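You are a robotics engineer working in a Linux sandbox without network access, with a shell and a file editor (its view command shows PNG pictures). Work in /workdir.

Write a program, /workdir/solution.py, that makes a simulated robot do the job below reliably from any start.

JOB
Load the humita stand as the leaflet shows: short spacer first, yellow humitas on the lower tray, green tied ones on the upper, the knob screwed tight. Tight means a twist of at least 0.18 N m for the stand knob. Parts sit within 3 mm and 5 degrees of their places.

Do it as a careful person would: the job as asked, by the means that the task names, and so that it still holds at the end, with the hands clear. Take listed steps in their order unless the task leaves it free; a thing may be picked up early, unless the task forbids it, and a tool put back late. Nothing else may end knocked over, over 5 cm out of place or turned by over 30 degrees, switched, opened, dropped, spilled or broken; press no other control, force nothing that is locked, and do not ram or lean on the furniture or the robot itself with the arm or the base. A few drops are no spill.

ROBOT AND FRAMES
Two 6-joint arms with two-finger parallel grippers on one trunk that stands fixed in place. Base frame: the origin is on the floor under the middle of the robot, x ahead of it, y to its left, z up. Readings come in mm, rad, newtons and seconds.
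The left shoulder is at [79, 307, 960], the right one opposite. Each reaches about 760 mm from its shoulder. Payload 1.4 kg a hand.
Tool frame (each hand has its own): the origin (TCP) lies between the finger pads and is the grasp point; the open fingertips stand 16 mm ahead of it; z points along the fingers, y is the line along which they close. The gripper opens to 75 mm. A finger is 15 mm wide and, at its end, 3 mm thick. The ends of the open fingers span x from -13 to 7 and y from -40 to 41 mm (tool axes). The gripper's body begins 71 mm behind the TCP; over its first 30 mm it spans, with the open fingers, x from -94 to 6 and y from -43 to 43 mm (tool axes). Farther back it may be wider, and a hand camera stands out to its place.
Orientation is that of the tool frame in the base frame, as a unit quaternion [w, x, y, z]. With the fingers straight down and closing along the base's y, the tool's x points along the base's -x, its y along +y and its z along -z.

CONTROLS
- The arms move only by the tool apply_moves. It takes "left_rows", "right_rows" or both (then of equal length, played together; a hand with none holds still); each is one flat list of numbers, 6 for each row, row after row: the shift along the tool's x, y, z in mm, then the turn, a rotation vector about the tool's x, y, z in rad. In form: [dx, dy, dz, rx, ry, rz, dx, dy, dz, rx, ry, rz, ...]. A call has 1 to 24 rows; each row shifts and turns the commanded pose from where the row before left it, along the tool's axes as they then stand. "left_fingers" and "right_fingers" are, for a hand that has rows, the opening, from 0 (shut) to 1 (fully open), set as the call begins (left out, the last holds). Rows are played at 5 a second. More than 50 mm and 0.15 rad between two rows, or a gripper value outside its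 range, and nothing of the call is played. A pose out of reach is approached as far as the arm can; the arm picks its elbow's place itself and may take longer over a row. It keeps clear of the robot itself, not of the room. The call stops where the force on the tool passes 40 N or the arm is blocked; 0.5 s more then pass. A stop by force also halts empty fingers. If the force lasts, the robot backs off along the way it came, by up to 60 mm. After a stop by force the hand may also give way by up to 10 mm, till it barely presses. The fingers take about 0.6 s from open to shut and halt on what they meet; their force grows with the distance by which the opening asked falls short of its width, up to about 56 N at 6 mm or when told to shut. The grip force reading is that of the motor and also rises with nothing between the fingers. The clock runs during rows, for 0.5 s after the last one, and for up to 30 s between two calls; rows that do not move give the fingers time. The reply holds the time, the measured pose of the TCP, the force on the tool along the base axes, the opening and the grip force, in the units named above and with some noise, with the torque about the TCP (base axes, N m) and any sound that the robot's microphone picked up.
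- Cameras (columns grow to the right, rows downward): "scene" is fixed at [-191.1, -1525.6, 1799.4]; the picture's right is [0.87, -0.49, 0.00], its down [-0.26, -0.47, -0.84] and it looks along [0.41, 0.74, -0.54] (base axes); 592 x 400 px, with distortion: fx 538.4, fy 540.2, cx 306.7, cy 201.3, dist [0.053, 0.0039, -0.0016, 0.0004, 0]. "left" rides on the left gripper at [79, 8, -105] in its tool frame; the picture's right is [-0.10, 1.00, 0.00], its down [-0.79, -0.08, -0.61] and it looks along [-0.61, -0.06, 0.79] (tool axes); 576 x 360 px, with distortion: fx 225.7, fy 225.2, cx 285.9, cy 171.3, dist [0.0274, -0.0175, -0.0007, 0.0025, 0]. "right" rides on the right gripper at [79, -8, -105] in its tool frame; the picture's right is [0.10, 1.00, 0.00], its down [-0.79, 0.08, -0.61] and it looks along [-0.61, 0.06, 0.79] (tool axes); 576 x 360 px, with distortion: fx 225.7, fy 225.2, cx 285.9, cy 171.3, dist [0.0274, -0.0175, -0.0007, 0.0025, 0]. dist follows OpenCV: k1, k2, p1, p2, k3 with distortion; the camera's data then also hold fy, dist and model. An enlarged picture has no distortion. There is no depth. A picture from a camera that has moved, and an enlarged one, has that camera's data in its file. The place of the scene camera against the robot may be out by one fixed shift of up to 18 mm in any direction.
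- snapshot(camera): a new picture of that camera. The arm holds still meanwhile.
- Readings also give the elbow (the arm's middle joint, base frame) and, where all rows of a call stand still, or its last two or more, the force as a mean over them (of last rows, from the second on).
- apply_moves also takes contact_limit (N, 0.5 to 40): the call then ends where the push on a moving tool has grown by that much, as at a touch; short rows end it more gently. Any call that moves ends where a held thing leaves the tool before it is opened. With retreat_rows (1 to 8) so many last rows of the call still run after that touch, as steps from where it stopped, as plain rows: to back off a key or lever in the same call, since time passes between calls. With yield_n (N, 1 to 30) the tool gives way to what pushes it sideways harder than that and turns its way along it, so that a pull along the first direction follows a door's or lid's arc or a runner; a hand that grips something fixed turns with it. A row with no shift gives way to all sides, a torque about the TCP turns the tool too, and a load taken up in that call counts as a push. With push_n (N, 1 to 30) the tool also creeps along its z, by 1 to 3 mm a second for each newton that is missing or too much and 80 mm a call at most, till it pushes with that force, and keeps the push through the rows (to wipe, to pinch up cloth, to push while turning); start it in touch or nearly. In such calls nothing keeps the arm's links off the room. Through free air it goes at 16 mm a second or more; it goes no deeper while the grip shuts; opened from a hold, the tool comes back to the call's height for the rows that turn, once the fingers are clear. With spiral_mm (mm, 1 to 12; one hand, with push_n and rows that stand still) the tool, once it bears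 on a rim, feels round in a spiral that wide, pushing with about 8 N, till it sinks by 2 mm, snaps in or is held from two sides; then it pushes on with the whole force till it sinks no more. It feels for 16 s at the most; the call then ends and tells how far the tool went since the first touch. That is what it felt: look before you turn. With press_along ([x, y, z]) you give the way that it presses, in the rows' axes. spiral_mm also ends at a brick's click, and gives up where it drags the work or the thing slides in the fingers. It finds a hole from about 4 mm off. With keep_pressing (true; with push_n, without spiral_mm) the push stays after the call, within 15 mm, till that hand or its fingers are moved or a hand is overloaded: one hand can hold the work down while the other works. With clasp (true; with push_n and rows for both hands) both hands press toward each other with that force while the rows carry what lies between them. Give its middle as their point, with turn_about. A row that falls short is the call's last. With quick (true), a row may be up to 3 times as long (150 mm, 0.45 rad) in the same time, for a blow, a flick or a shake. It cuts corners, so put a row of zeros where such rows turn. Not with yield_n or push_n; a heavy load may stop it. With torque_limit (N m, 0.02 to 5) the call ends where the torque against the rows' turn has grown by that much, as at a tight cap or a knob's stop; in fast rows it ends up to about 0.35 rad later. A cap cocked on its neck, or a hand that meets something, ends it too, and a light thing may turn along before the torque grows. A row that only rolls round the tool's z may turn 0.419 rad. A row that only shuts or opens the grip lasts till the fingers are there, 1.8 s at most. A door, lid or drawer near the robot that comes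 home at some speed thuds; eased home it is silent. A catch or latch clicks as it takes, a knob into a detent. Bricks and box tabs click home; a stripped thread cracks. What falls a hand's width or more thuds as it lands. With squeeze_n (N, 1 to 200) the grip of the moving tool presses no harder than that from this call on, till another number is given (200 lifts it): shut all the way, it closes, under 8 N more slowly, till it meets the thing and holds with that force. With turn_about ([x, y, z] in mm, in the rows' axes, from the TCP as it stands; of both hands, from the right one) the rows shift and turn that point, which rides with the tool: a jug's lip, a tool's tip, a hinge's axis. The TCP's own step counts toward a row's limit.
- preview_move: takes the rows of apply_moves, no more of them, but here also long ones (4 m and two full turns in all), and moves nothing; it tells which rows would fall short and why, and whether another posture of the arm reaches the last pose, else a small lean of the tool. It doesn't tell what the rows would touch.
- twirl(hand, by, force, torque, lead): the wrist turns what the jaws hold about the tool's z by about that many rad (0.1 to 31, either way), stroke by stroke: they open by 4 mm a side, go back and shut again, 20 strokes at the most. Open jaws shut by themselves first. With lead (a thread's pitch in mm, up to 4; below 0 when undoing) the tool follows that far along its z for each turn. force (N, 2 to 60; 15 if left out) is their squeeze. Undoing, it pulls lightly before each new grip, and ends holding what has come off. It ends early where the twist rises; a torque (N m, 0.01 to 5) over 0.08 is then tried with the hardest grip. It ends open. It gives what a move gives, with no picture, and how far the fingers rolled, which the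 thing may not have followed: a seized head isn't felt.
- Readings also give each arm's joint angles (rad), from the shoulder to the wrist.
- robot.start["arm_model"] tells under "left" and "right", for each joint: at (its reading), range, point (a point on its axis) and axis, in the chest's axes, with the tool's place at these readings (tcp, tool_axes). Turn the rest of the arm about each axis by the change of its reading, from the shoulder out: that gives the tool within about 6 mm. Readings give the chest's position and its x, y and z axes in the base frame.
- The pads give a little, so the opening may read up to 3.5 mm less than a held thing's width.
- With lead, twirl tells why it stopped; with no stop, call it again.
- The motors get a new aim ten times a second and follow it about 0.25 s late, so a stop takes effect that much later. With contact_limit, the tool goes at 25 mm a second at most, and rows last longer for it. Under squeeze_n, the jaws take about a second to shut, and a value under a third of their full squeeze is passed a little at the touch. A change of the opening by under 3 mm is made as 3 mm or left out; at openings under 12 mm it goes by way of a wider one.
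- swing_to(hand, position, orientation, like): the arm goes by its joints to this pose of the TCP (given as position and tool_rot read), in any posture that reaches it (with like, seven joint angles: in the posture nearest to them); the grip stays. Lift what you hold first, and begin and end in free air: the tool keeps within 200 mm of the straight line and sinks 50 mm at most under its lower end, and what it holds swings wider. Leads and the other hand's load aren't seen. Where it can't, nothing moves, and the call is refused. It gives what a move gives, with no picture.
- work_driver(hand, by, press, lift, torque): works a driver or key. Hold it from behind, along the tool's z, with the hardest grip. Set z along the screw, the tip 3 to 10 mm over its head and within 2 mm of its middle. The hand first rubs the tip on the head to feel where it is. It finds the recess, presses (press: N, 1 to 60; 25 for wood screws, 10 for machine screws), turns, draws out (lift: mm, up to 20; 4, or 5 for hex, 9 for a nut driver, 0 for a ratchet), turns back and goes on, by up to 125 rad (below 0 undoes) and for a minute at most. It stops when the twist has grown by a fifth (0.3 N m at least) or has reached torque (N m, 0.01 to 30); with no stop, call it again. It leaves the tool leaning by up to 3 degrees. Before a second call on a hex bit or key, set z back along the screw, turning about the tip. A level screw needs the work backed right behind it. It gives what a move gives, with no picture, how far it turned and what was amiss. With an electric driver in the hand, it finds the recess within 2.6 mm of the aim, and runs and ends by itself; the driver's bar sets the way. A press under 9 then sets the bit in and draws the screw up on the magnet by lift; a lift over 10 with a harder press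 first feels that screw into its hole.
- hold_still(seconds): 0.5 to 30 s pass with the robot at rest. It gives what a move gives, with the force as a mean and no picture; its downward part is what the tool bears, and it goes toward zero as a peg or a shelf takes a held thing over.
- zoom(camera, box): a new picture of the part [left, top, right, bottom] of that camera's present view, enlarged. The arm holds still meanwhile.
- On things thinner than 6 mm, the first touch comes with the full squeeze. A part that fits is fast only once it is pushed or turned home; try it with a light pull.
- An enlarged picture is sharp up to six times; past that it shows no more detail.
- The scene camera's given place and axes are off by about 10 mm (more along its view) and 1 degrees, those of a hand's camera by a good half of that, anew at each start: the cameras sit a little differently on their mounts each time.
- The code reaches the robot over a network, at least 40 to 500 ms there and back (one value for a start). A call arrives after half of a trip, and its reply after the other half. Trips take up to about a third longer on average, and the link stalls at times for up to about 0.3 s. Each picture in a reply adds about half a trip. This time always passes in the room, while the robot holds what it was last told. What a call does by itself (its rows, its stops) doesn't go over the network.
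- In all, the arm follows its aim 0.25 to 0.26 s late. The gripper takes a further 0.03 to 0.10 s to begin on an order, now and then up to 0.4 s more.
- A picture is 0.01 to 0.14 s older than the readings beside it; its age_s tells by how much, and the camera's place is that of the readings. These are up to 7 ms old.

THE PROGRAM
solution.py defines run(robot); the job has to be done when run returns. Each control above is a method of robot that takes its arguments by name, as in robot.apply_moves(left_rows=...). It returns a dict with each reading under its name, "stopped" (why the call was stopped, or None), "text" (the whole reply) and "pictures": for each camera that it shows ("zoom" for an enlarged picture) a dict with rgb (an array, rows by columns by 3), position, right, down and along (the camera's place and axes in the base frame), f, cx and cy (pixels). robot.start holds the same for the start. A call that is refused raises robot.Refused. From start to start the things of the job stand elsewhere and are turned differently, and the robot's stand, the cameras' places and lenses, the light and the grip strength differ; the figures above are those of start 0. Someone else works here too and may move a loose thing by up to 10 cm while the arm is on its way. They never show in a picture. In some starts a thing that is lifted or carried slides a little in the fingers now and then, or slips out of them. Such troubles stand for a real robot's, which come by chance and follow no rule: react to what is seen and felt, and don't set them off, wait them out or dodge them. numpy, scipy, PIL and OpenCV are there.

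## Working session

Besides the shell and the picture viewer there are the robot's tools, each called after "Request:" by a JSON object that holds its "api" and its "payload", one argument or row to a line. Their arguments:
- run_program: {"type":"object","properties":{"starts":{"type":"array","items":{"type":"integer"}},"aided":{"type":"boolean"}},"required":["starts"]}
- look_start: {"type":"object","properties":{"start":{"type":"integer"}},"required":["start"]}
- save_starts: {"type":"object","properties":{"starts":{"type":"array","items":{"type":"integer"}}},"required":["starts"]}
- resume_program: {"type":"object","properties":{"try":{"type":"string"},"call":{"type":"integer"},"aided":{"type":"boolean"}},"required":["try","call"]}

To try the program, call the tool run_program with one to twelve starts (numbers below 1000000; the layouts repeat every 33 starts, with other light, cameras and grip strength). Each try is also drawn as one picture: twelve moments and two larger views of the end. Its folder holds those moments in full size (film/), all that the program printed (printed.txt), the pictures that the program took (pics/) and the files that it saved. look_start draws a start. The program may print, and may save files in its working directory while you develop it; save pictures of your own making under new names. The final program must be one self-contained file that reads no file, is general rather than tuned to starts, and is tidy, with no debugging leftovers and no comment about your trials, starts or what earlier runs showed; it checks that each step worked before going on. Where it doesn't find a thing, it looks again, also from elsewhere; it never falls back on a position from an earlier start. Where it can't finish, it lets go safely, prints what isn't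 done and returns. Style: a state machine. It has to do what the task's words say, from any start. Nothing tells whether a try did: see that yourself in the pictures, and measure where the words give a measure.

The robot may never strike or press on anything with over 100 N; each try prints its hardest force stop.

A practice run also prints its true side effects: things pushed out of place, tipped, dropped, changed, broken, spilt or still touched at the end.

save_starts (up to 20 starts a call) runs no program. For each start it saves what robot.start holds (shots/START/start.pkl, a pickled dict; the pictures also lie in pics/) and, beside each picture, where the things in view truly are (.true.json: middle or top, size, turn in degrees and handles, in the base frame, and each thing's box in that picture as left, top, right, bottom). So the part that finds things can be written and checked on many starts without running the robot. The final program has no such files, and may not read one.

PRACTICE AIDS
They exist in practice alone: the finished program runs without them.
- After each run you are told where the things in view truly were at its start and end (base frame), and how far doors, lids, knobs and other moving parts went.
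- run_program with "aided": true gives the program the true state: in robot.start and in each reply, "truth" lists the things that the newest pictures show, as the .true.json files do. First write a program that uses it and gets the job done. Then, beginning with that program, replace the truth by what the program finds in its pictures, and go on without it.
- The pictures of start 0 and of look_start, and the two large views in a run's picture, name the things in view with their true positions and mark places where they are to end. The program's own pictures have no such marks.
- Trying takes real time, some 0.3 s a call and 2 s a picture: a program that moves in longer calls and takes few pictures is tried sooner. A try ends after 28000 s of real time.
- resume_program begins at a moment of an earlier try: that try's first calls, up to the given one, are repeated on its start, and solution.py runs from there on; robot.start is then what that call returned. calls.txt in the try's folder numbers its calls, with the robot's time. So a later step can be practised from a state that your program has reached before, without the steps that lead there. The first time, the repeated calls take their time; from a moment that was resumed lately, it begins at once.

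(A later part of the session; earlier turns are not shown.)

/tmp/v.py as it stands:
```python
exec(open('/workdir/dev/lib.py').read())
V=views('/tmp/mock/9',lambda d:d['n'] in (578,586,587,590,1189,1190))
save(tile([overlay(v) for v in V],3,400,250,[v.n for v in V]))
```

```bash
cd /workdir && sed -n '106,232p' runs/036_start111/log.txt | sed 's/  */ /g; s/ humita//' | cut -c1-150; cat dev/v.py
```

```text
== tray left tilt 40 cost 0.0 from [528.6 213.6 740.5] to [480. -33.5 776. ] yaw -4
 meas 408 [-0.4 -1.8 0. ] [-0.1 0.6 0.6] 196
 meas 411 [0.7 2.3 0. ] [0. 0. 0.3] 153
 gripped 414 26.40 53.40 [-0.7 0.2 0.1] [0.3 0.1 0.2]
 inhand 416 [ 0.6 1. -1.2] [ 0.1 -0. -0.2] 140 [] w 26.40 tilt []
 inhand 418 [ 0.4 0. -0.9] [ 0.2 -0.1 -3.4] 140 [] w 26.20 tilt []
 unsettled 425 [-0.2 -0.7 -1.8] [-0.5 -0.1 -0.4] q [-0.74, 0.62, 1.35, 0.52, -0.35, -0.38] lag [ -6.5 -33.4 16.8 -29.7 -17.2 -11.3]
 sink 426 True 134 [-1.3 1.9 -1.7] [ 0.3 0.2 -0.1]
 sink 427 True 118 [-0.3 1.5 -0.7] [0.5 0.3 0.2]
 sink 428 True 95 [ 0.2 0.5 -0.1] [ 0.2 -0.1 0.1]
 sink 429 True 70 [ 0.4 -0.4 0.4] [-0.1 -0.2 -0. ]
 sink 430 True 45 [ 0.2 -0.2 -0.4] [ 0. -0. -0.]
 tray 434 [-0.7 -0.1 0.3] [ 0.1 -0. -0.3] 177 z 36.3 tilt 0.1
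#### call 434 t=854 real 1555 cpu 60 choose
== yellow right tilt 35 cost 0.7 from [277.8 111.1 746.1] to [553.5 -39.7 779.6] yaw 85
 meas 437 [-0.2 -0.4 -0.2] [-0. -0.1 -0.3] 1.00
 anchor moved 439 [-0.4 -0.6 -2.3] dt 1.10
 meas 440 [-2.5 0.2 -0.4] [-0.1 0.1 -0.1] 1.00
 unsettled 447 [-0. -1.5 -0.6] [-0.1 0.3 0.1] q [0.96, 0.88, 1.41, 0.7, -0.65, -1.49] lag [ 8. 22.4 -17.8 12. 14.7 11.8]
 gripped 448 43.10 6.50 [ 0.9 -0.1 -0.9] [-0.4 0.1 0. ]
 inhand 450 [ 1.6 0.7 -0.7] [-0.2 -0.7 -0.6] [92. 71.4] w 43.10 tilt []
 [452 apply_moves] {'stopped': 'stopped in row 7 (right hand): the held thing left the tool; the commanded pose is now the measured one'}
 send stop 452 stopped in row 7 (right hand): the held thing left q [0.39, 0.99, 0.76, 1.06, -0.58, -1.11] c [[0.4, 1.1, 0.72, 0.95, -0.57, -1.09]]
Trouble: the yellow is not in the hand
#### call 454 t=895 real 1610 cpu 60 recover
#### call 456 t=899 real 1616 cpu 60 survey
 tray 484 [ 0.1 -0.2 0.3] [-0.5 1.8 -0.1] 169 z 36.6 tilt 1.8
 tray 486 [ 0.6 -0.3 0.2] [-0. 0. 0.1] 139 z 36.7 tilt 1.9
 tray 488 [ 0.1 -0. -0.2] [ 0. -0.1 -0.1] 135 z 36.5 tilt 1.8
 tray 490 [-0.6 0.9 -0.1] [-0. 0.1 0. ] 175 z 36.4 tilt 1.9
 things bo(288,180) bo(302,-366) fo*(480,-33) sh*(480,-34) tr*(480,-33) ye(567,-29) tr(540,-466) ye(289,330) ye(289,217) ye(303,11) gr(279,-594) gr(28
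#### call 490 t=951 real 1698 cpu 65 choose
== yellow right tilt 35 cost 1.4 from [567.4 -28.7 777.3] to [553.8 -39.4 779.7] yaw -95
 tray 493 [-0.2 -1.1 -0.5] [-0. -0. -0.] 58 z 35.9 tilt 1.8
 meas 494 [ 7.5 -11.5 0.1] [-5.4 -2.9 -1. ] 0.98
 tray 497 [1. 1.9 0.3] [-0. 0.1 -0. ] 56 z 36.2 tilt 2.0
 gripped 499 43.30 4.00 [ 1. -0. 6.8] [-0.1 -0.1 -0. ]
 inhand 501 NONE [19.1 67.1] w 43.30 tilt []
 inhand 505 NONE [10.9 65.7] w 43.30 tilt []
 tray 506 [ 1.3 -0.9 0.1] [ 0.6 -1.8 0.3] 135 z 36.2 tilt 0.1
 tray 508 [-0.4 -0.5 0.7] [ 0.1 -0.1 0. ] 119 z 37.0 tilt 0.1
 tray 512 [-0.6 0.3 -1.1] [0. 0. 0.] 106 z 35.9 tilt 0.1
 release [0.5 0.4 3.8] [ 0.2 -0.2 -0.1]
 tray 516 [-0.4 0.1 1.3] [-0.1 1.3 -0.1] 49 z 37.2 tilt 1.3
 tray 519 [ 0.9 -0.5 0.2] [ 0.1 -0.1 -0. ] 148 z 37.3 tilt 1.2
 POCKET 520 [557. -39.] [ 0.7 -1.7 -1.8] -3.67 end 5.8 share 0.82
#### call 520 t=1009 real 1793 cpu 66 choose
== yellow right tilt 35 cost 1.4 from [557. -39.4 777.3] to [555.2 -40. 780.6] yaw -95
 tray 522 [-0.1 0.9 -1.5] [-0.1 0.2 0.1] 70 z 35.8 tilt 1.3
 meas 523 [ 0.5 -2.4 1.8] [0.2 8.5 8.2] 0.91
 anchor moved 525 [ 0.7 0.4 -2.6] dt 1.10
 tray 526 [2.7 0. 1.2] [ 0.1 -0.1 -0.1] 129 z 36.9 tilt 1.2
 unsettled 533 [2.9 0.8 8.3] [-0.3 -0.4 0.1] q [0.39, 1.17, 0.66, 0.98, -0.59, -1.18] lag [ -1.9 26.2 -4.7 8.2 -14.2 -10.3]
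Trouble: the hand does not get to the yellow
#### call 533 t=1030 real 1828 cpu 66 recover
#### call 535 t=1034 real 1833 cpu 67 survey
 tray 564 [-3.3 -0.2 -0.8] [-0. 0.2 0.1] 164 z 36.2 tilt 1.4
 tray 566 [-0. 0.1 0.7] [ 0. -0. 0.] 168 z 36.9 tilt 1.4
 tray 568 [-0.1 -0.3 -0.9] [-0. 0. -0.] 173 z 36.0 tilt 1.4
 tray 570 [ 0.5 -0.7 1. ] [ 0. -0. -0.1] 168 z 37.0 tilt 1.4
 things bo(288,180) bo(302,-366) fo*(481,-34) sh*(481,-34) tr*(481,-34) ye(554,-39) tr(540,-466) ye(289,329) ye(303,11) ye(289,217) gr(279,-594) gr(34
#### call 570 t=1090 real 1923 cpu 71 choose
== yellow right tilt 50 cost 1.8 from [554.3 -39.3 778.4] to [555. -40.2 780.3] yaw 85
 tray 572 [ 0.7 0. -1.1] [-0. 0.1 0. ] 75 z 35.8 tilt 1.5
 meas 573 [ 0.5 0.1 -0.2] [ 0.6 0.4 -0.3] 0.86
 tray 576 [-0.9 -1.2 -0.6] [-0. -0.2 -0.1] 96 z 35.2 tilt 1.3
 gripped 578 43.10 3.90 [-1.1 0.1 2.1] [ 0.5 -0. 0. ]
 inhand 580 [-0.8 0.4 4.3] [-0.2 4.8 -0.3] [100. 48.6] w 43.10 tilt []
 inhand 583 [-1.1 0.1 -0.4] [ 0. 1.1 -0.1] [100. 61.4] w 43.10 tilt []
 tray 584 [ 0.4 -0.1 1.2] [ 0. -1.4 -0.4] 94 z 36.4 tilt 0.1
 tray 586 [-0. 0. -1.] [-0. -0. -0.] 36 z 35.4 tilt 0.1
 tray 588 NONE 0 z 35.4 tilt 0.1
 release [ 0.9 -0.6 4.3] [-0.3 0.2 0.1]
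 tray 592 [-1.2 1.9 0.3] [-0. 1.3 0.2] 43 z 35.7 tilt 1.2
 tray 595 [ 1.3 -0.5 1.5] [ 0.2 -0.1 0. ] 151 z 37.3 tilt 1.1
 POCKET 596 [558. -37.] [ 3.5 -2.8 -2.4] -1.97 end 4.9 share 1.51
#### call 596 t=1136 real 1999 cpu 73 choose
== yellow right tilt 50 cost 1.8 from [558.4 -37.1 776.7] to [555.2 -40.4 780.6] yaw 85
 tray 598 [-1.4 0.3 -0.6] [-0. 0.1 0.1] 132 z 36.7 tilt 1.2
 meas 599 [0.1 2.1 2.1] [ 3.4 -4.6 3.3] 0.91
 tray 602 [ 1.3 -1.7 -1. ] [-0. -0.1 -0.1] 93 z 35.6 tilt 1.0
 gripped 604 42.90 6.60 [0.2 0.1 2.7] [ 0.2 -0.1 0. ]
 inhand 606 [0.2 0. 3.6] [ 0.1 4.3 -0. ] [100. 61.4] w 42.90 tilt []
 inhand 609 [-1.4 0.2 -0.2] [-0.1 0.6 -0.1] [100. 61.4] w 42.90 tilt []
 tray 610 [-0.3 -0.2 0.7] [-0. -1.1 -0.3] 99 z 36.3 tilt 0.1
 tray 612 [-0.1 0.2 -1. ] [-0. 0. 0.1] 60 z 35.4 tilt 0.1
 tray 617 NONE 0 z 35.4 tilt 0.1
 release [ 0.4 -0.3 3. ] [-0.1 -0.1 0. ]
 tray 621 [-0.7 1.9 0.5] [ 0.1 1.2 -1.4] 43 z 35.9 tilt 1.2
 tray 624 [ 1.3 -0.2 1.2] [ 0.1 -0.2 -0.1] 147 z 37.1 tilt 1.0
 POCKET 625 [558. -39.] [ 3.3 -1.9 -0.8] 0.51 end 1.7 share 1.27
#### call 625 t=1181 real 2080 cpu 74 choose
== yellow right tilt 50 cost 1.8 from [557.5 -39.1 778.3] to [555.2 -42.2 780.4] yaw 83
 tray 627 [ 0.6 1.5 -0.6] [-0.1 0.1 0.1] 64 z 36.5 tilt 1.1
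 meas 628 [-1.6 2.1 0.4] [ 4. -2.3 3.8] 0.86
 anchor moved 630 [-0.3 -0.1 -2.1] dt 1.10
 tray 631 [-0.7 -2.9 -1.2] [ 0. -0.2 -0.2] 93 z 35.3 tilt 0.9
 gripped 636 43.50 2.90 [-1.3 -0.1 0.9] [-0.5 1.5 0. ]
 inhand 638 [-1.8 0.7 -3.6] [ 0.2 -3.1 -0.6] [78.4 72.9] w 42.90 tilt []
 inhand 641 [-0.2 0.1 -0.5] [ 0.4 -0.1 -0.2] [87.9 82.9] w 42.90 tilt []
 tray 642 [-1. 0.9 1.6] [ 0. -0.9 0.1] 113 z 36.9 tilt 0.0
 tray 644 [-0.5 0.1 -1.5] [0. 0. 0.] 86 z 35.4 tilt 0.0
 unsettled 650 [-1. 0. -1.9] [0.2 0.3 0.2] q [0.34, 0.98, 1.16, 0.51, -0.79, -1.04] lag [ 5.7 20.5 16.6 -17.1 18.6 9.3]
 tray 651 [0.2 0.1 0.2] [ 0.1 0.3 -0.1] 71 z 35.7 tilt 0.3
 unsettled 655 [-0.6 -0.1 -2. ] [ 0.1 0.2 -0.3] q [0.34, 0.98, 1.16, 0.5, -0.79, -1.03] lag [ 6.2 -29. 11.4 13.8 -19. -13.3]
 tray 656 [ 0.4 -0.2 1. ] [-0.1 -0.4 -0. ] 66 z 36.6 tilt 0.1
 release [0.4 1. 0.5] [ 0.6 -0.2 -0.3]
 tray 660 [ 1.4 1.5 -0.4] [-0.1 1.3 0. ] 78 z 36.2 tilt 1.2
 POCKET 661 [554. -37.] [ 4.3 1.9 -0. ] 5.99 end 0.3 share 1.56
#### call 661 t=1233 real 2178 cpu 75 choose
== yellow right tilt 50 cost 1.8 from [554.2 -36.8 778. ] to [555.6 -41.3 779.5] yaw 83
 tray 663 [ 0.4 -0.6 -0. ] [ 0.1 -0.2 -0. ] 85 z 36.2 tilt 1.0
 meas 664 [1.3 0.5 0. ] [-0.6 -1.7 1. ] 0.86
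 tray 667 [-0.2 -1.5 0. ] [ 0. -0.2 -0.1] 88 z 36.2 tilt 0.8
 gripped 669 43.70 3.00 [-0.1 0.1 5.3] [ 0.5 0. -0. ]
 inhand 671 [2.4 0.2 0.6] [ 0.2 4.2 -0.2] [68.2 62.9] w 43.50 tilt []
 inhand 674 [ 2.4 0.1 -2.1] [ 0.3 2.3 -0.1] [100. 61.4] w 43.50 tilt []
 tray 675 [-1. -0.6 0.3] [-0.1 -0.9 0.8] 101 z 36.5 tilt 0.1
 tray 677 [ 0.1 0.1 -1.1] [ 0. -0.1 -0. ] 37 z 35.4 tilt 0.2
 tray 681 NONE 0 z 35.4 tilt 0.2
 release [1.2 0.5 3.5] [-0.1 -0.2 -0.1]
 tray 685 [-0.7 1.8 0.9] [-0. 0.9 -1.9] 47 z 36.3 tilt 0.7
 tray 688 [ 1. -0.7 0.7] [ 0.1 -0.1 -0. ] 145 z 37.0 tilt 0.6
 POCKET 689 [556. -44.] [ 0.8 -1.4 -1.9] -0.24 end 5.8 share 0.80
#### call 689 t=1280 real 2267 cpu 77 choose
== yellow left tilt 15 cost 0.1 from [289.2 329.3 746.6] to [491.2 39.8 780.3] yaw 172
 meas 692 [ 0. -1.2 -0.3] [-1.7 -1.1 0.8] 1.00
exec(open('/workdir/dev/lib.py').read())
V=[v for v in views(sys.argv[1]) if any(int(a.split('-')[0])<=v.n<=int(a.split('-')[-1]) or a in v.who for a in sys.argv[3:] if a[0].isdigit()) or any(a in v.who[:1] for a in sys.argv[3:])]
cols=int(sys.argv[2]); w=min(576,1440//cols)
save(tile([overlay(v) for v in V],cols,w,w*5//8,[f'{v.n} {v.arm.side[0]} '+'<'.join(v.who[:2]) for v in V]))
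```

```bash
cd /workdir && python dev/v.py 036_start111 4 494 501 505 517 520 596 625 661 671 686 689 846
```

```text
(no output)
```

View /workdir/dev/s.png

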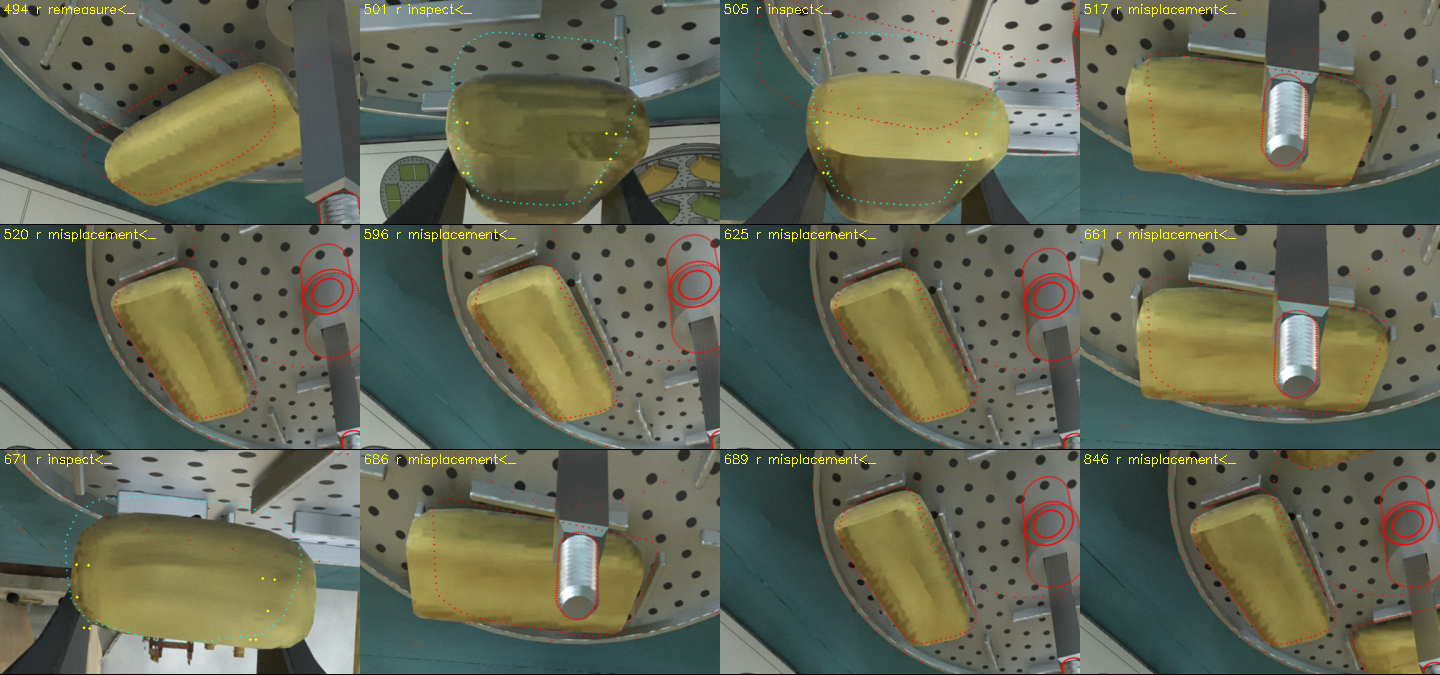

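```bash
cd /workdir && cat dev/lib.py; cat src/p3* | sed -n 1,75p; sed -n '20,90p' runs/036_start111/log.txt | grep -vE "things|inhand" | sed 's/  */ /g' | cut -c1-110
```

```text
import glob,pickle,sys,json,time
for _f in sorted(glob.glob('/workdir/src/p*.py')): exec(compile(open(_f).read(),_f,'exec'))
np.set_printoptions(precision=2,suppress=True,linewidth=170)
def save(im,name='s.png'): cv2.imwrite('/workdir/dev/'+name,np.ascontiguousarray(im[:,:,::-1]))
def gridded(v,plane,xs,ys,cell,step=10,lab=2):
    im=v.flatten(v.rgb,plane,np.arange(*xs,cell),np.arange(*ys,cell)); ov=im.copy()
    for x in range(int(np.ceil(xs[0]/step))*step,xs[1],step):
        u=int(round((x-xs[0])/cell)); cv2.line(ov,(u,0),(u,im.shape[0]),(255,255,0) if x else (255,0,0),1)
        if x%(lab*step)==0: cv2.putText(im,str(x),(u+2,12),0,.4,(255,255,0),1); cv2.putText(ov,str(x),(u+2,12),0,.4,(255,255,0),1)
    for y in range(int(np.ceil(ys[0]/step))*step,ys[1],step):
        u=int(round((y-ys[0])/cell)); cv2.line(ov,(0,u),(im.shape[1],u),(255,255,0) if y else (255,0,0),1)
        if y%(lab*step)==0: cv2.putText(im,str(y),(2,u-2),0,.4,(255,255,0),1); cv2.putText(ov,str(y),(2,u-2),0,.4,(255,255,0),1)
    return cv2.addWeighted(im,.72,ov,.28,0)
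class FakeArm:
    def __init__(s,side,x): s.side=side; s.cal=Calibration(side,x); s.failures=[]
def undump(d,arms):
    v=View.__new__(View); v.rgb=d['rgb']; v.f=d['f']; v.centre=d['centre']; v.size=np.array(v.rgb.shape[1::-1]); v.given=d['given']; v.arm=arms[d['side']]; v.q=d['q']; v.play=d['play']; v.width=d['width']; v.layers={}; v.screens=[]; v.update(); return v
def loadrun(name):
    D=pickle.load(open(f'/workdir/runs/{name}/log.pkl','rb')); D['arms']={s:FakeArm(s,x) for s,x in D['cal'].items()}
    D['views']=[(l[0],undump(l[1],D['arms']))+tuple(l[2:]) for l in D['log']]
    for a in D['arms'].values(): a.table_colour=table_colour([v[1] for v in D['views'] if v[0]=='survey' and v[1].arm is a])
    tt=np.array([T[:2,3] for k,T in D['truth'] if k=='tray']); mm=np.array([m[0][:2,3] for m in D['markers']])
    if len(mm)==2:
        tt=tt[np.argsort(tt[:,1])]; mm=mm[np.argsort(mm[:,1])]; ang=lambda p:np.arctan2(*(p[1]-p[0])[::-1])
        D['fix']=shift(*mm.mean(0))@spin(2,ang(mm)-ang(tt))@shift(*-tt.mean(0))
    return D
def draw(v,T,clouds,im=None,col=(255,0,0),scale=1):
    im=cv2.resize(v.rgb,None,fx=scale,fy=scale,interpolation=cv2.INTER_CUBIC) if im is None else im
    for c in clouds:
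        for p in (v.project(outline(v,apply(T,c),90)[0])+.5)*scale-.5: cv2.circle(im,(int(p[0]*8),int(p[1]*8)),5,col,-1,cv2.LINE_AA,3)
    return im
def tile(ims,cols,w,h,labels=None):
    out=[]
    for i,im in enumerate(ims):
        s=min(w/im.shape[1],h/im.shape[0]); im=cv2.resize(im,None,fx=s,fy=s,interpolation=cv2.INTER_CUBIC if s>1 else cv2.INTER_AREA)
        if im.ndim==2: im=np.dstack([im]*3)
        c=np.zeros((h,w,3),np.uint8); c[:im.shape[0],:im.shape[1]]=im[:h,:w]
        if labels: cv2.putText(c,str(labels[i]),(3,13),0,0.42,(255,255,0),1)
        out.append(c)
    while len(out)%cols: out.append(np.zeros((h,w,3),np.uint8))
    return np.vstack([np.hstack(out[i:i+cols]) for i in range(0,len(out),cols)])
def vlog(run):
    f=open((run if run[0]=='/' else (glob.glob(f'/workdir/runs/{run}') or sorted(glob.glob(f'/workdir/runs/{run}*')))[0])+'/views.pkl','rb'); out=[]
    while True:
        try: out+=pickle.load(f)
        except (EOFError,pickle.UnpicklingError): return out
def views(run,keep=lambda d:True):
    out=[]
    for d in filter(keep,vlog(run)):
        a=FakeArm(d['side'],d['cal']); a.table_colour=d['colour']
        d['rgb']=cv2.imdecode(np.frombuffer(d['jpg'],'u1'),1)
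        v=undump(d,{d['side']:a}); v.n=d['n']; v.who=d['who']; v.held=d['held']; v.truth=d['truth']
        v.world=World()
        for k,T,f in d['things']:
            t=Thing(k,T); t.fitted=f; v.world.things.append(t)
        out.append(v)
    return out
FULL={k:[c for c,_,_ in p] for k,p in OUTLINES.items()}
for k,h in (('short spacer',22),('long spacer',36)): FULL[k]=FULL[k]+[np.vstack([ring(12,0),ring(12,h)])]
FULL['foot']=FULL['foot']+[np.vstack([ring(4,130),ring(4,144),ring(3,146)])]
FULL['tray']=FULL['tray']+[np.vstack([ring(13.5,3),ring(13.5,30)])]
def overlay(v,scale=1):
    im=cv2.resize(v.rgb,None,fx=scale,fy=scale,interpolation=cv2.INTER_CUBIC)
    held=v.held and v.tool@inv(v.held[1])
    for t in v.world.things:
        if t.kind!='board' and v.depth(apply(t.pose,t.rim())).min()>20 and not (v.held and t.kind==v.held[0] and norm(t.xy-held[:2,3])<15): draw(v,t.pose,FULL[t.kind],im,(255,0,0),scale)
    if v.held and v.held[0]!='foot': draw(v,held,FULL[v.held[0]],im,(0,255,255),scale)
    for s in(1,-1):
        for p in (v.project(apply(v.tool,finger_points(v.width,s)[:5]))+.5)*scale-.5: cv2.circle(im,(int(p[0]),int(p[1])),2,(255,255,0),-1)
    return im
def scatter(x,y,c,big,xr,yr,name,w=600,h=170):
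    im=np.full((h,w,3),255,'u1'); P=lambda a,b:(int((a-xr[0])/(xr[1]-xr[0])*w),int((yr[1]-b)/(yr[1]-yr[0])*h))
    cv2.line(im,P(xr[0],0),P(xr[1],0),(0,0,0)); cv2.rectangle(im,(0,0),(w-1,h-1),(0,0,0))
    for a,b,k,g in zip(x,y,c,big):
        col=cv2.applyColorMap(np.uint8([[np.clip(k,0,1)*255]]),cv2.COLORMAP_JET)[0,0][::-1].tolist()
        cv2.drawMarker(im,P(a,b),(0,0,0),cv2.MARKER_TILTED_CROSS,10,2) if g else cv2.circle(im,P(a,b),2,col,-1)
    cv2.putText(im,'%s %s'%(name,yr),(3,13),0,.45,(0,0,0)); return im
# ---------------------------------------------------------------- pictures

HAND_PICTURE = (576, 360)


class View:
    """One undistorted picture, with the arm's state when it was taken."""

    def __init__(self, picture, arm=None):
        self.rgb = np.asarray(picture['rgb'])
        self.f, self.centre = picture['f'], np.array([picture['cx'], picture['cy']])
        self.size = np.array(self.rgb.shape[1::-1])
        self.arm, self.layers, self.screens = arm, {}, []       # screens: convex clouds that bar the view
        self.given = shift(*picture['position'])
        U, _, V = np.linalg.svd(np.array([picture['right'], picture['down'], picture['along']]).T)
        self.given[:3, :3] = U @ V
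        if arm:
            self.q = inverse(arm.side, self.given @ inv(CAMERA_MOUNT[arm.side]))
            self.play = np.clip(arm.play + (self.q - arm.q) / 0.004, -1, 1)
            self.width = arm.width
        self.update()

    def update(self):
        """Take over the arm's newest calibration."""
        if self.arm:
            self.tool = self.arm.cal.tool(self.q, self.play)
            self.camera = self.tool @ self.arm.cal.mount
        else:
            self.camera = self.given
        self.eye = self.camera[:3, 3]

    def move(self, T):
        """Count the picture as taken from a pose that is moved by T."""
        self.tool, self.camera = T @ self.tool, T @ self.camera
        self.eye = self.camera[:3, 3]

    def depth(self, points):
        return (np.asarray(points, float) - self.eye) @ self.camera[:3, 2]

    def project(self, points):
        p = (np.asarray(points, float) - self.eye) @ self.camera[:3, :3]
        return self.centre + self.f * p[..., :2] / np.maximum(p[..., 2:], 1.0)

    def sharpness(self, points):
        """Pixels a millimetre on level ground at these points."""
        far = norm(points - self.eye, axis=-1)
        return self.f / far * np.sqrt(np.abs(self.eye[2] - points[..., 2]) / far)

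    def pitched(self, T, angle):
        """The pose in which a thing that shows at T on the table would appear, were the camera pitched by an angle."""
        true = self.camera @ spin(0, angle)
        ray = true[:3, :3] @ apply(inv(self.camera), T[:3, 3])
        return self.camera @ inv(true) @ upright(*self.eye + ray * (TABLE - self.eye[2]) / ray[2], yaw_of(T))

    def flatten(self, image, plane, xs, ys, fill=0):
        """The image as it lies on the z = 0 plane of a pose; rows are ys, columns xs."""
        X, Y = np.meshgrid(xs, ys)
        uv = self.project(apply(plane, np.stack([X, Y, 0 * X], -1))).astype('f4')
        return cv2.remap(image, uv[..., 0], uv[..., 1], cv2.INTER_LINEAR, borderValue=fill)


def photograph(arm, points=None):
    """A picture from the hand's camera, enlarged round the given points."""
    size = np.array(HAND_PICTURE)
    centre, half = size / 2, size / 2
    if points is not None:
        lens = arm.robot.start['pictures'][arm.side]
        p = apply(inv(arm.tool @ arm.cal.mount), points)
        uv = np.clip(lens['f'] * p[:, :2] / np.maximum(p[:, 2:], 1) + (lens['cx'], lens['cy']), 0, size)
        half = size / 2 * np.clip((np.ptp(uv, axis=0) / size).max(), 1 / 6, 1)
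        centre = np.clip((uv.min(0) + uv.max(0)) / 2, half, size - half)
    box = np.round(np.r_[centre - half, centre + half]).astype(int)
    return View(arm.robot.zoom(camera=arm.side, box=box.tolist())['pictures']['zoom'], arm)


 gripped 160 9.90 52.60 [3.4 0.1 0. ] [ 0. -0.8 0. ]
 meas 167 [-2.1 1.8 0.4] [ 0.2 -0.3 0. ] 0.97
 edges 171 [ 1. 1.1 -0.5] [ 0. 0. -0.6] 0.42
#### call 171 t=329 real 596 cpu 36 choose
 edges 175 [-0.9 -0.4 -0.4] [ 0. -0. 0.1] 0.42
== short spacer right tilt 40 cost 0.0 from [636.8 -52.1 740. ] to [473.1 -35.3 754. ] yaw 22
 meas 177 [ 0.6 -1. 0.1] [-0. 0.1 0. ] 1.00
 meas 180 [-1.2 1.4 -0.1] [-0. 0.3 -0. ] 1.00
 gripped 184 23.80 31.20 [ 0.7 0.1 -0. ] [-0.2 -0.6 -0.1]
 anchor moved 187 [-0.7 -0.4 -1.2] dt 1.00
 sink 193 True 134 [-0.4 0.2 1.4] [-0. 0.1 0. ]
 sink 195 False 118 [2. 1.3 8.8] [ 0.5 -0.8 -0. ]
 rubbed [ 0.3 0.4 127.4]
 sink 198 True 118 [0.3 0.4 2.3] [ 0.2 -0. 0.2]
 sink 200 False 95 [ 2.7 1. 17.7] [ 0.9 -1.1 -0.3]
 rubbed [ 2.1 1.3 113.8]
 sink 204 False 95 [ 2. 0.8 13. ] [ 0.7 -0.8 0. ]
Trouble: the short spacer sticks on the rod
#### call 205 t=406 real 775 cpu 38 recover
 anchor moved 207 [-0.9 -0.5 -1.9] dt 1.00
#### call 211 t=418 real 800 cpu 38 survey
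 meas 238 [1. 0.7 0.3] [-0.1 -0.1 -0. ] 0.97
 edges 242 [ 0.9 -0.4 -0.1] [-0. -0. 1.6] 0.47
#### call 242 t=465 real 879 cpu 42 choose
 edges 247 [ 0.2 -0.4 -0.3] [ 0. -0. -0.5] 0.42
== short spacer right tilt 40 cost 0.0 from [634. -50.6 740. ] to [475.1 -35.6 754. ] yaw -7
 meas 249 [ 0.3 -1.2 0.1] [-0. 0.1 -0. ] 1.00
 meas 252 [-2.3 -1.3 -0.1] [ 0. 0.2 -0. ] 0.98
 gripped 254 24.30 25.10 [-0.4 -0.2 0.8] [-0.1 0.1 -0.1]
 sink 261 True 134 [ 0.3 -0.1 1.7] [ 0.2 -0.1 -0. ]
 sink 263 False 118 [ 0.3 0.9 10.8] [ 0.2 -0.4 0. ]
 rubbed [ -0.3 -0.2 128.6]
 sink 267 False 118 [0.8 0. 9.1] [ 0.4 -0.6 0. ]
 sink 270 True 118 [-2.3 -1.5 0.6] [-0.3 0.3 0.1]
 sink 272 False 95 [ 2.8 1.8 18.9] [ 0.9 -1.3 -0.1]
 rubbed [ 1.5 2.4 114.8]
 sink 276 False 95 [ 1.7 2.5 13.8] [ 1. -0.9 0.1]
Trouble: the short spacer sticks on the rod
#### call 277 t=553 real 1048 cpu 44 recover
 anchor moved 279 [-1.4 -0.7 -4.4] dt 1.00
#### call 283 t=565 real 1072 cpu 44 survey
 meas 310 [3.8 3.1 0.3] [-0.1 -0.1 -0. ] 0.95
 edges 314 [ 0.9 -0.4 -0.1] [-0. 0. 1.6] 0.47
#### call 314 t=612 real 1140 cpu 50 choose
 edges 319 [ 0.5 -0. -0.3] [-0. 0. 0.4] 0.41
== short spacer right tilt 45 cost 0.0 from [635.1 -48.8 739.8] to [480.6 -33.5 754. ] yaw -20
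 meas 321 [ 1. -0.9 0.2] [-0. 0. 0.] 1.00
 anchor moved 323 [-1. -0.3 -0.7] dt 1.00
 meas 324 [1. 0.3 0.1] [ 0.1 0. -0. ] 1.00
 gripped 327 23.80 30.80 [-1.2 -1.2 0.1] [-0.5 0.3 -0.2]
 unsettled 337 [-0.4 -0.7 -0.8] [ 0. -0.1 -0.3] q [0.61, 0.37, 1.8, 0.11, 0.07, 0.05] lag [ 4.7 24.6 8.1 -22.7
 sink 338 True 134 [0. 0.5 1.1] [ 0.2 -0.1 -0.1]
 sink 340 False 118 [0.7 1.1 8.3] [ 0.3 -0.6 0.1]
 rubbed [ -0.3 0.2 125.7]
 sink 343 True 118 [0.6 0.4 1.1] [ 0.2 -0. 0.5]
 sink 344 True 95 [0. 0. 2.] [0.2 0.1 0.3]
 sink 345 True 70 [ 0.3 -0.4 2.1] [ 0.3 -0. 0.2]
 sink 346 True 44 [ 0.3 -0.3 2.4] [ 0.3 -0.1 0.2]
 edges 350 [-0.5 -2.7 -0. ] [-0. 0. 0.] 0.31
#### call 350 t=692 real 1306 cpu 51 choose
 edges 355 [-0.9 0.2 0.2] [ 0. 0. -0.1] 0.48
```

```bash
cd /workdir && ls src dev && wc -l src/* && diff -r src dev/src_035 && echo same
```

```text
dev:
a10.py
a11.py
a12.py
a13.py
a14.py
a15.py
a16.py
a17.py
a18.py
a19.py
a2.py
a20.py
a21.py
a22.py
a23.py
a24.py
a25.py
a26.py
a27.py
a28.py
a29.py
a3.py
a30.py
a31.py
a4.py
a40.py
a41.py
a5.py
a50.py
a6.py
a60.py
a61.py
a62.py
a63.py
a64.py
a65.py
a66.py
a7.py
a70.py
a71.py
a72.py
a73.py
a74.py
a75.py
a76.py
a77.py
a78.py
a79.py
a8.py
a80.py
a81.py
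a82.py
a83.py
a9.py
base.py
build.sh
cal.pkl
ck.py
cl.sh
e1.py
e2.py
e3.py
e4.py
e5.py
e6.py
e60.py
e6base.py
e7.py
e8.py
e9.py
edit61.py
edit62.py
edit63.py
final.py
forced.py
geo.py
harness.py
judge.py
lay.py
lib.py
m0.png
m1.png
mem.py
mock.py
mocks.sh
mont.py
pl.sh
pl1.txt
pl2.txt
plan.py
pr.py
s.png
sheet.py
src_028
src_029
src_033
src_035
sub.py
top.py
tp.py
tr.py
tt.py
v.py
x.py

src:
p1_geometry.py
p2_arm.py
p3_views.py
p4_world.py
p5_seeing.py
p6_planning.py
p7_eyes.py
p8_hands.py
p9_job.py
   155 src/p1_geometry.py
   286 src/p2_arm.py
   215 src/p3_views.py
   272 src/p4_world.py
   319 src/p5_seeing.py
   479 src/p6_planning.py
   361 src/p7_eyes.py
   358 src/p8_hands.py
   264 src/p9_job.py
  2709 total
same
```

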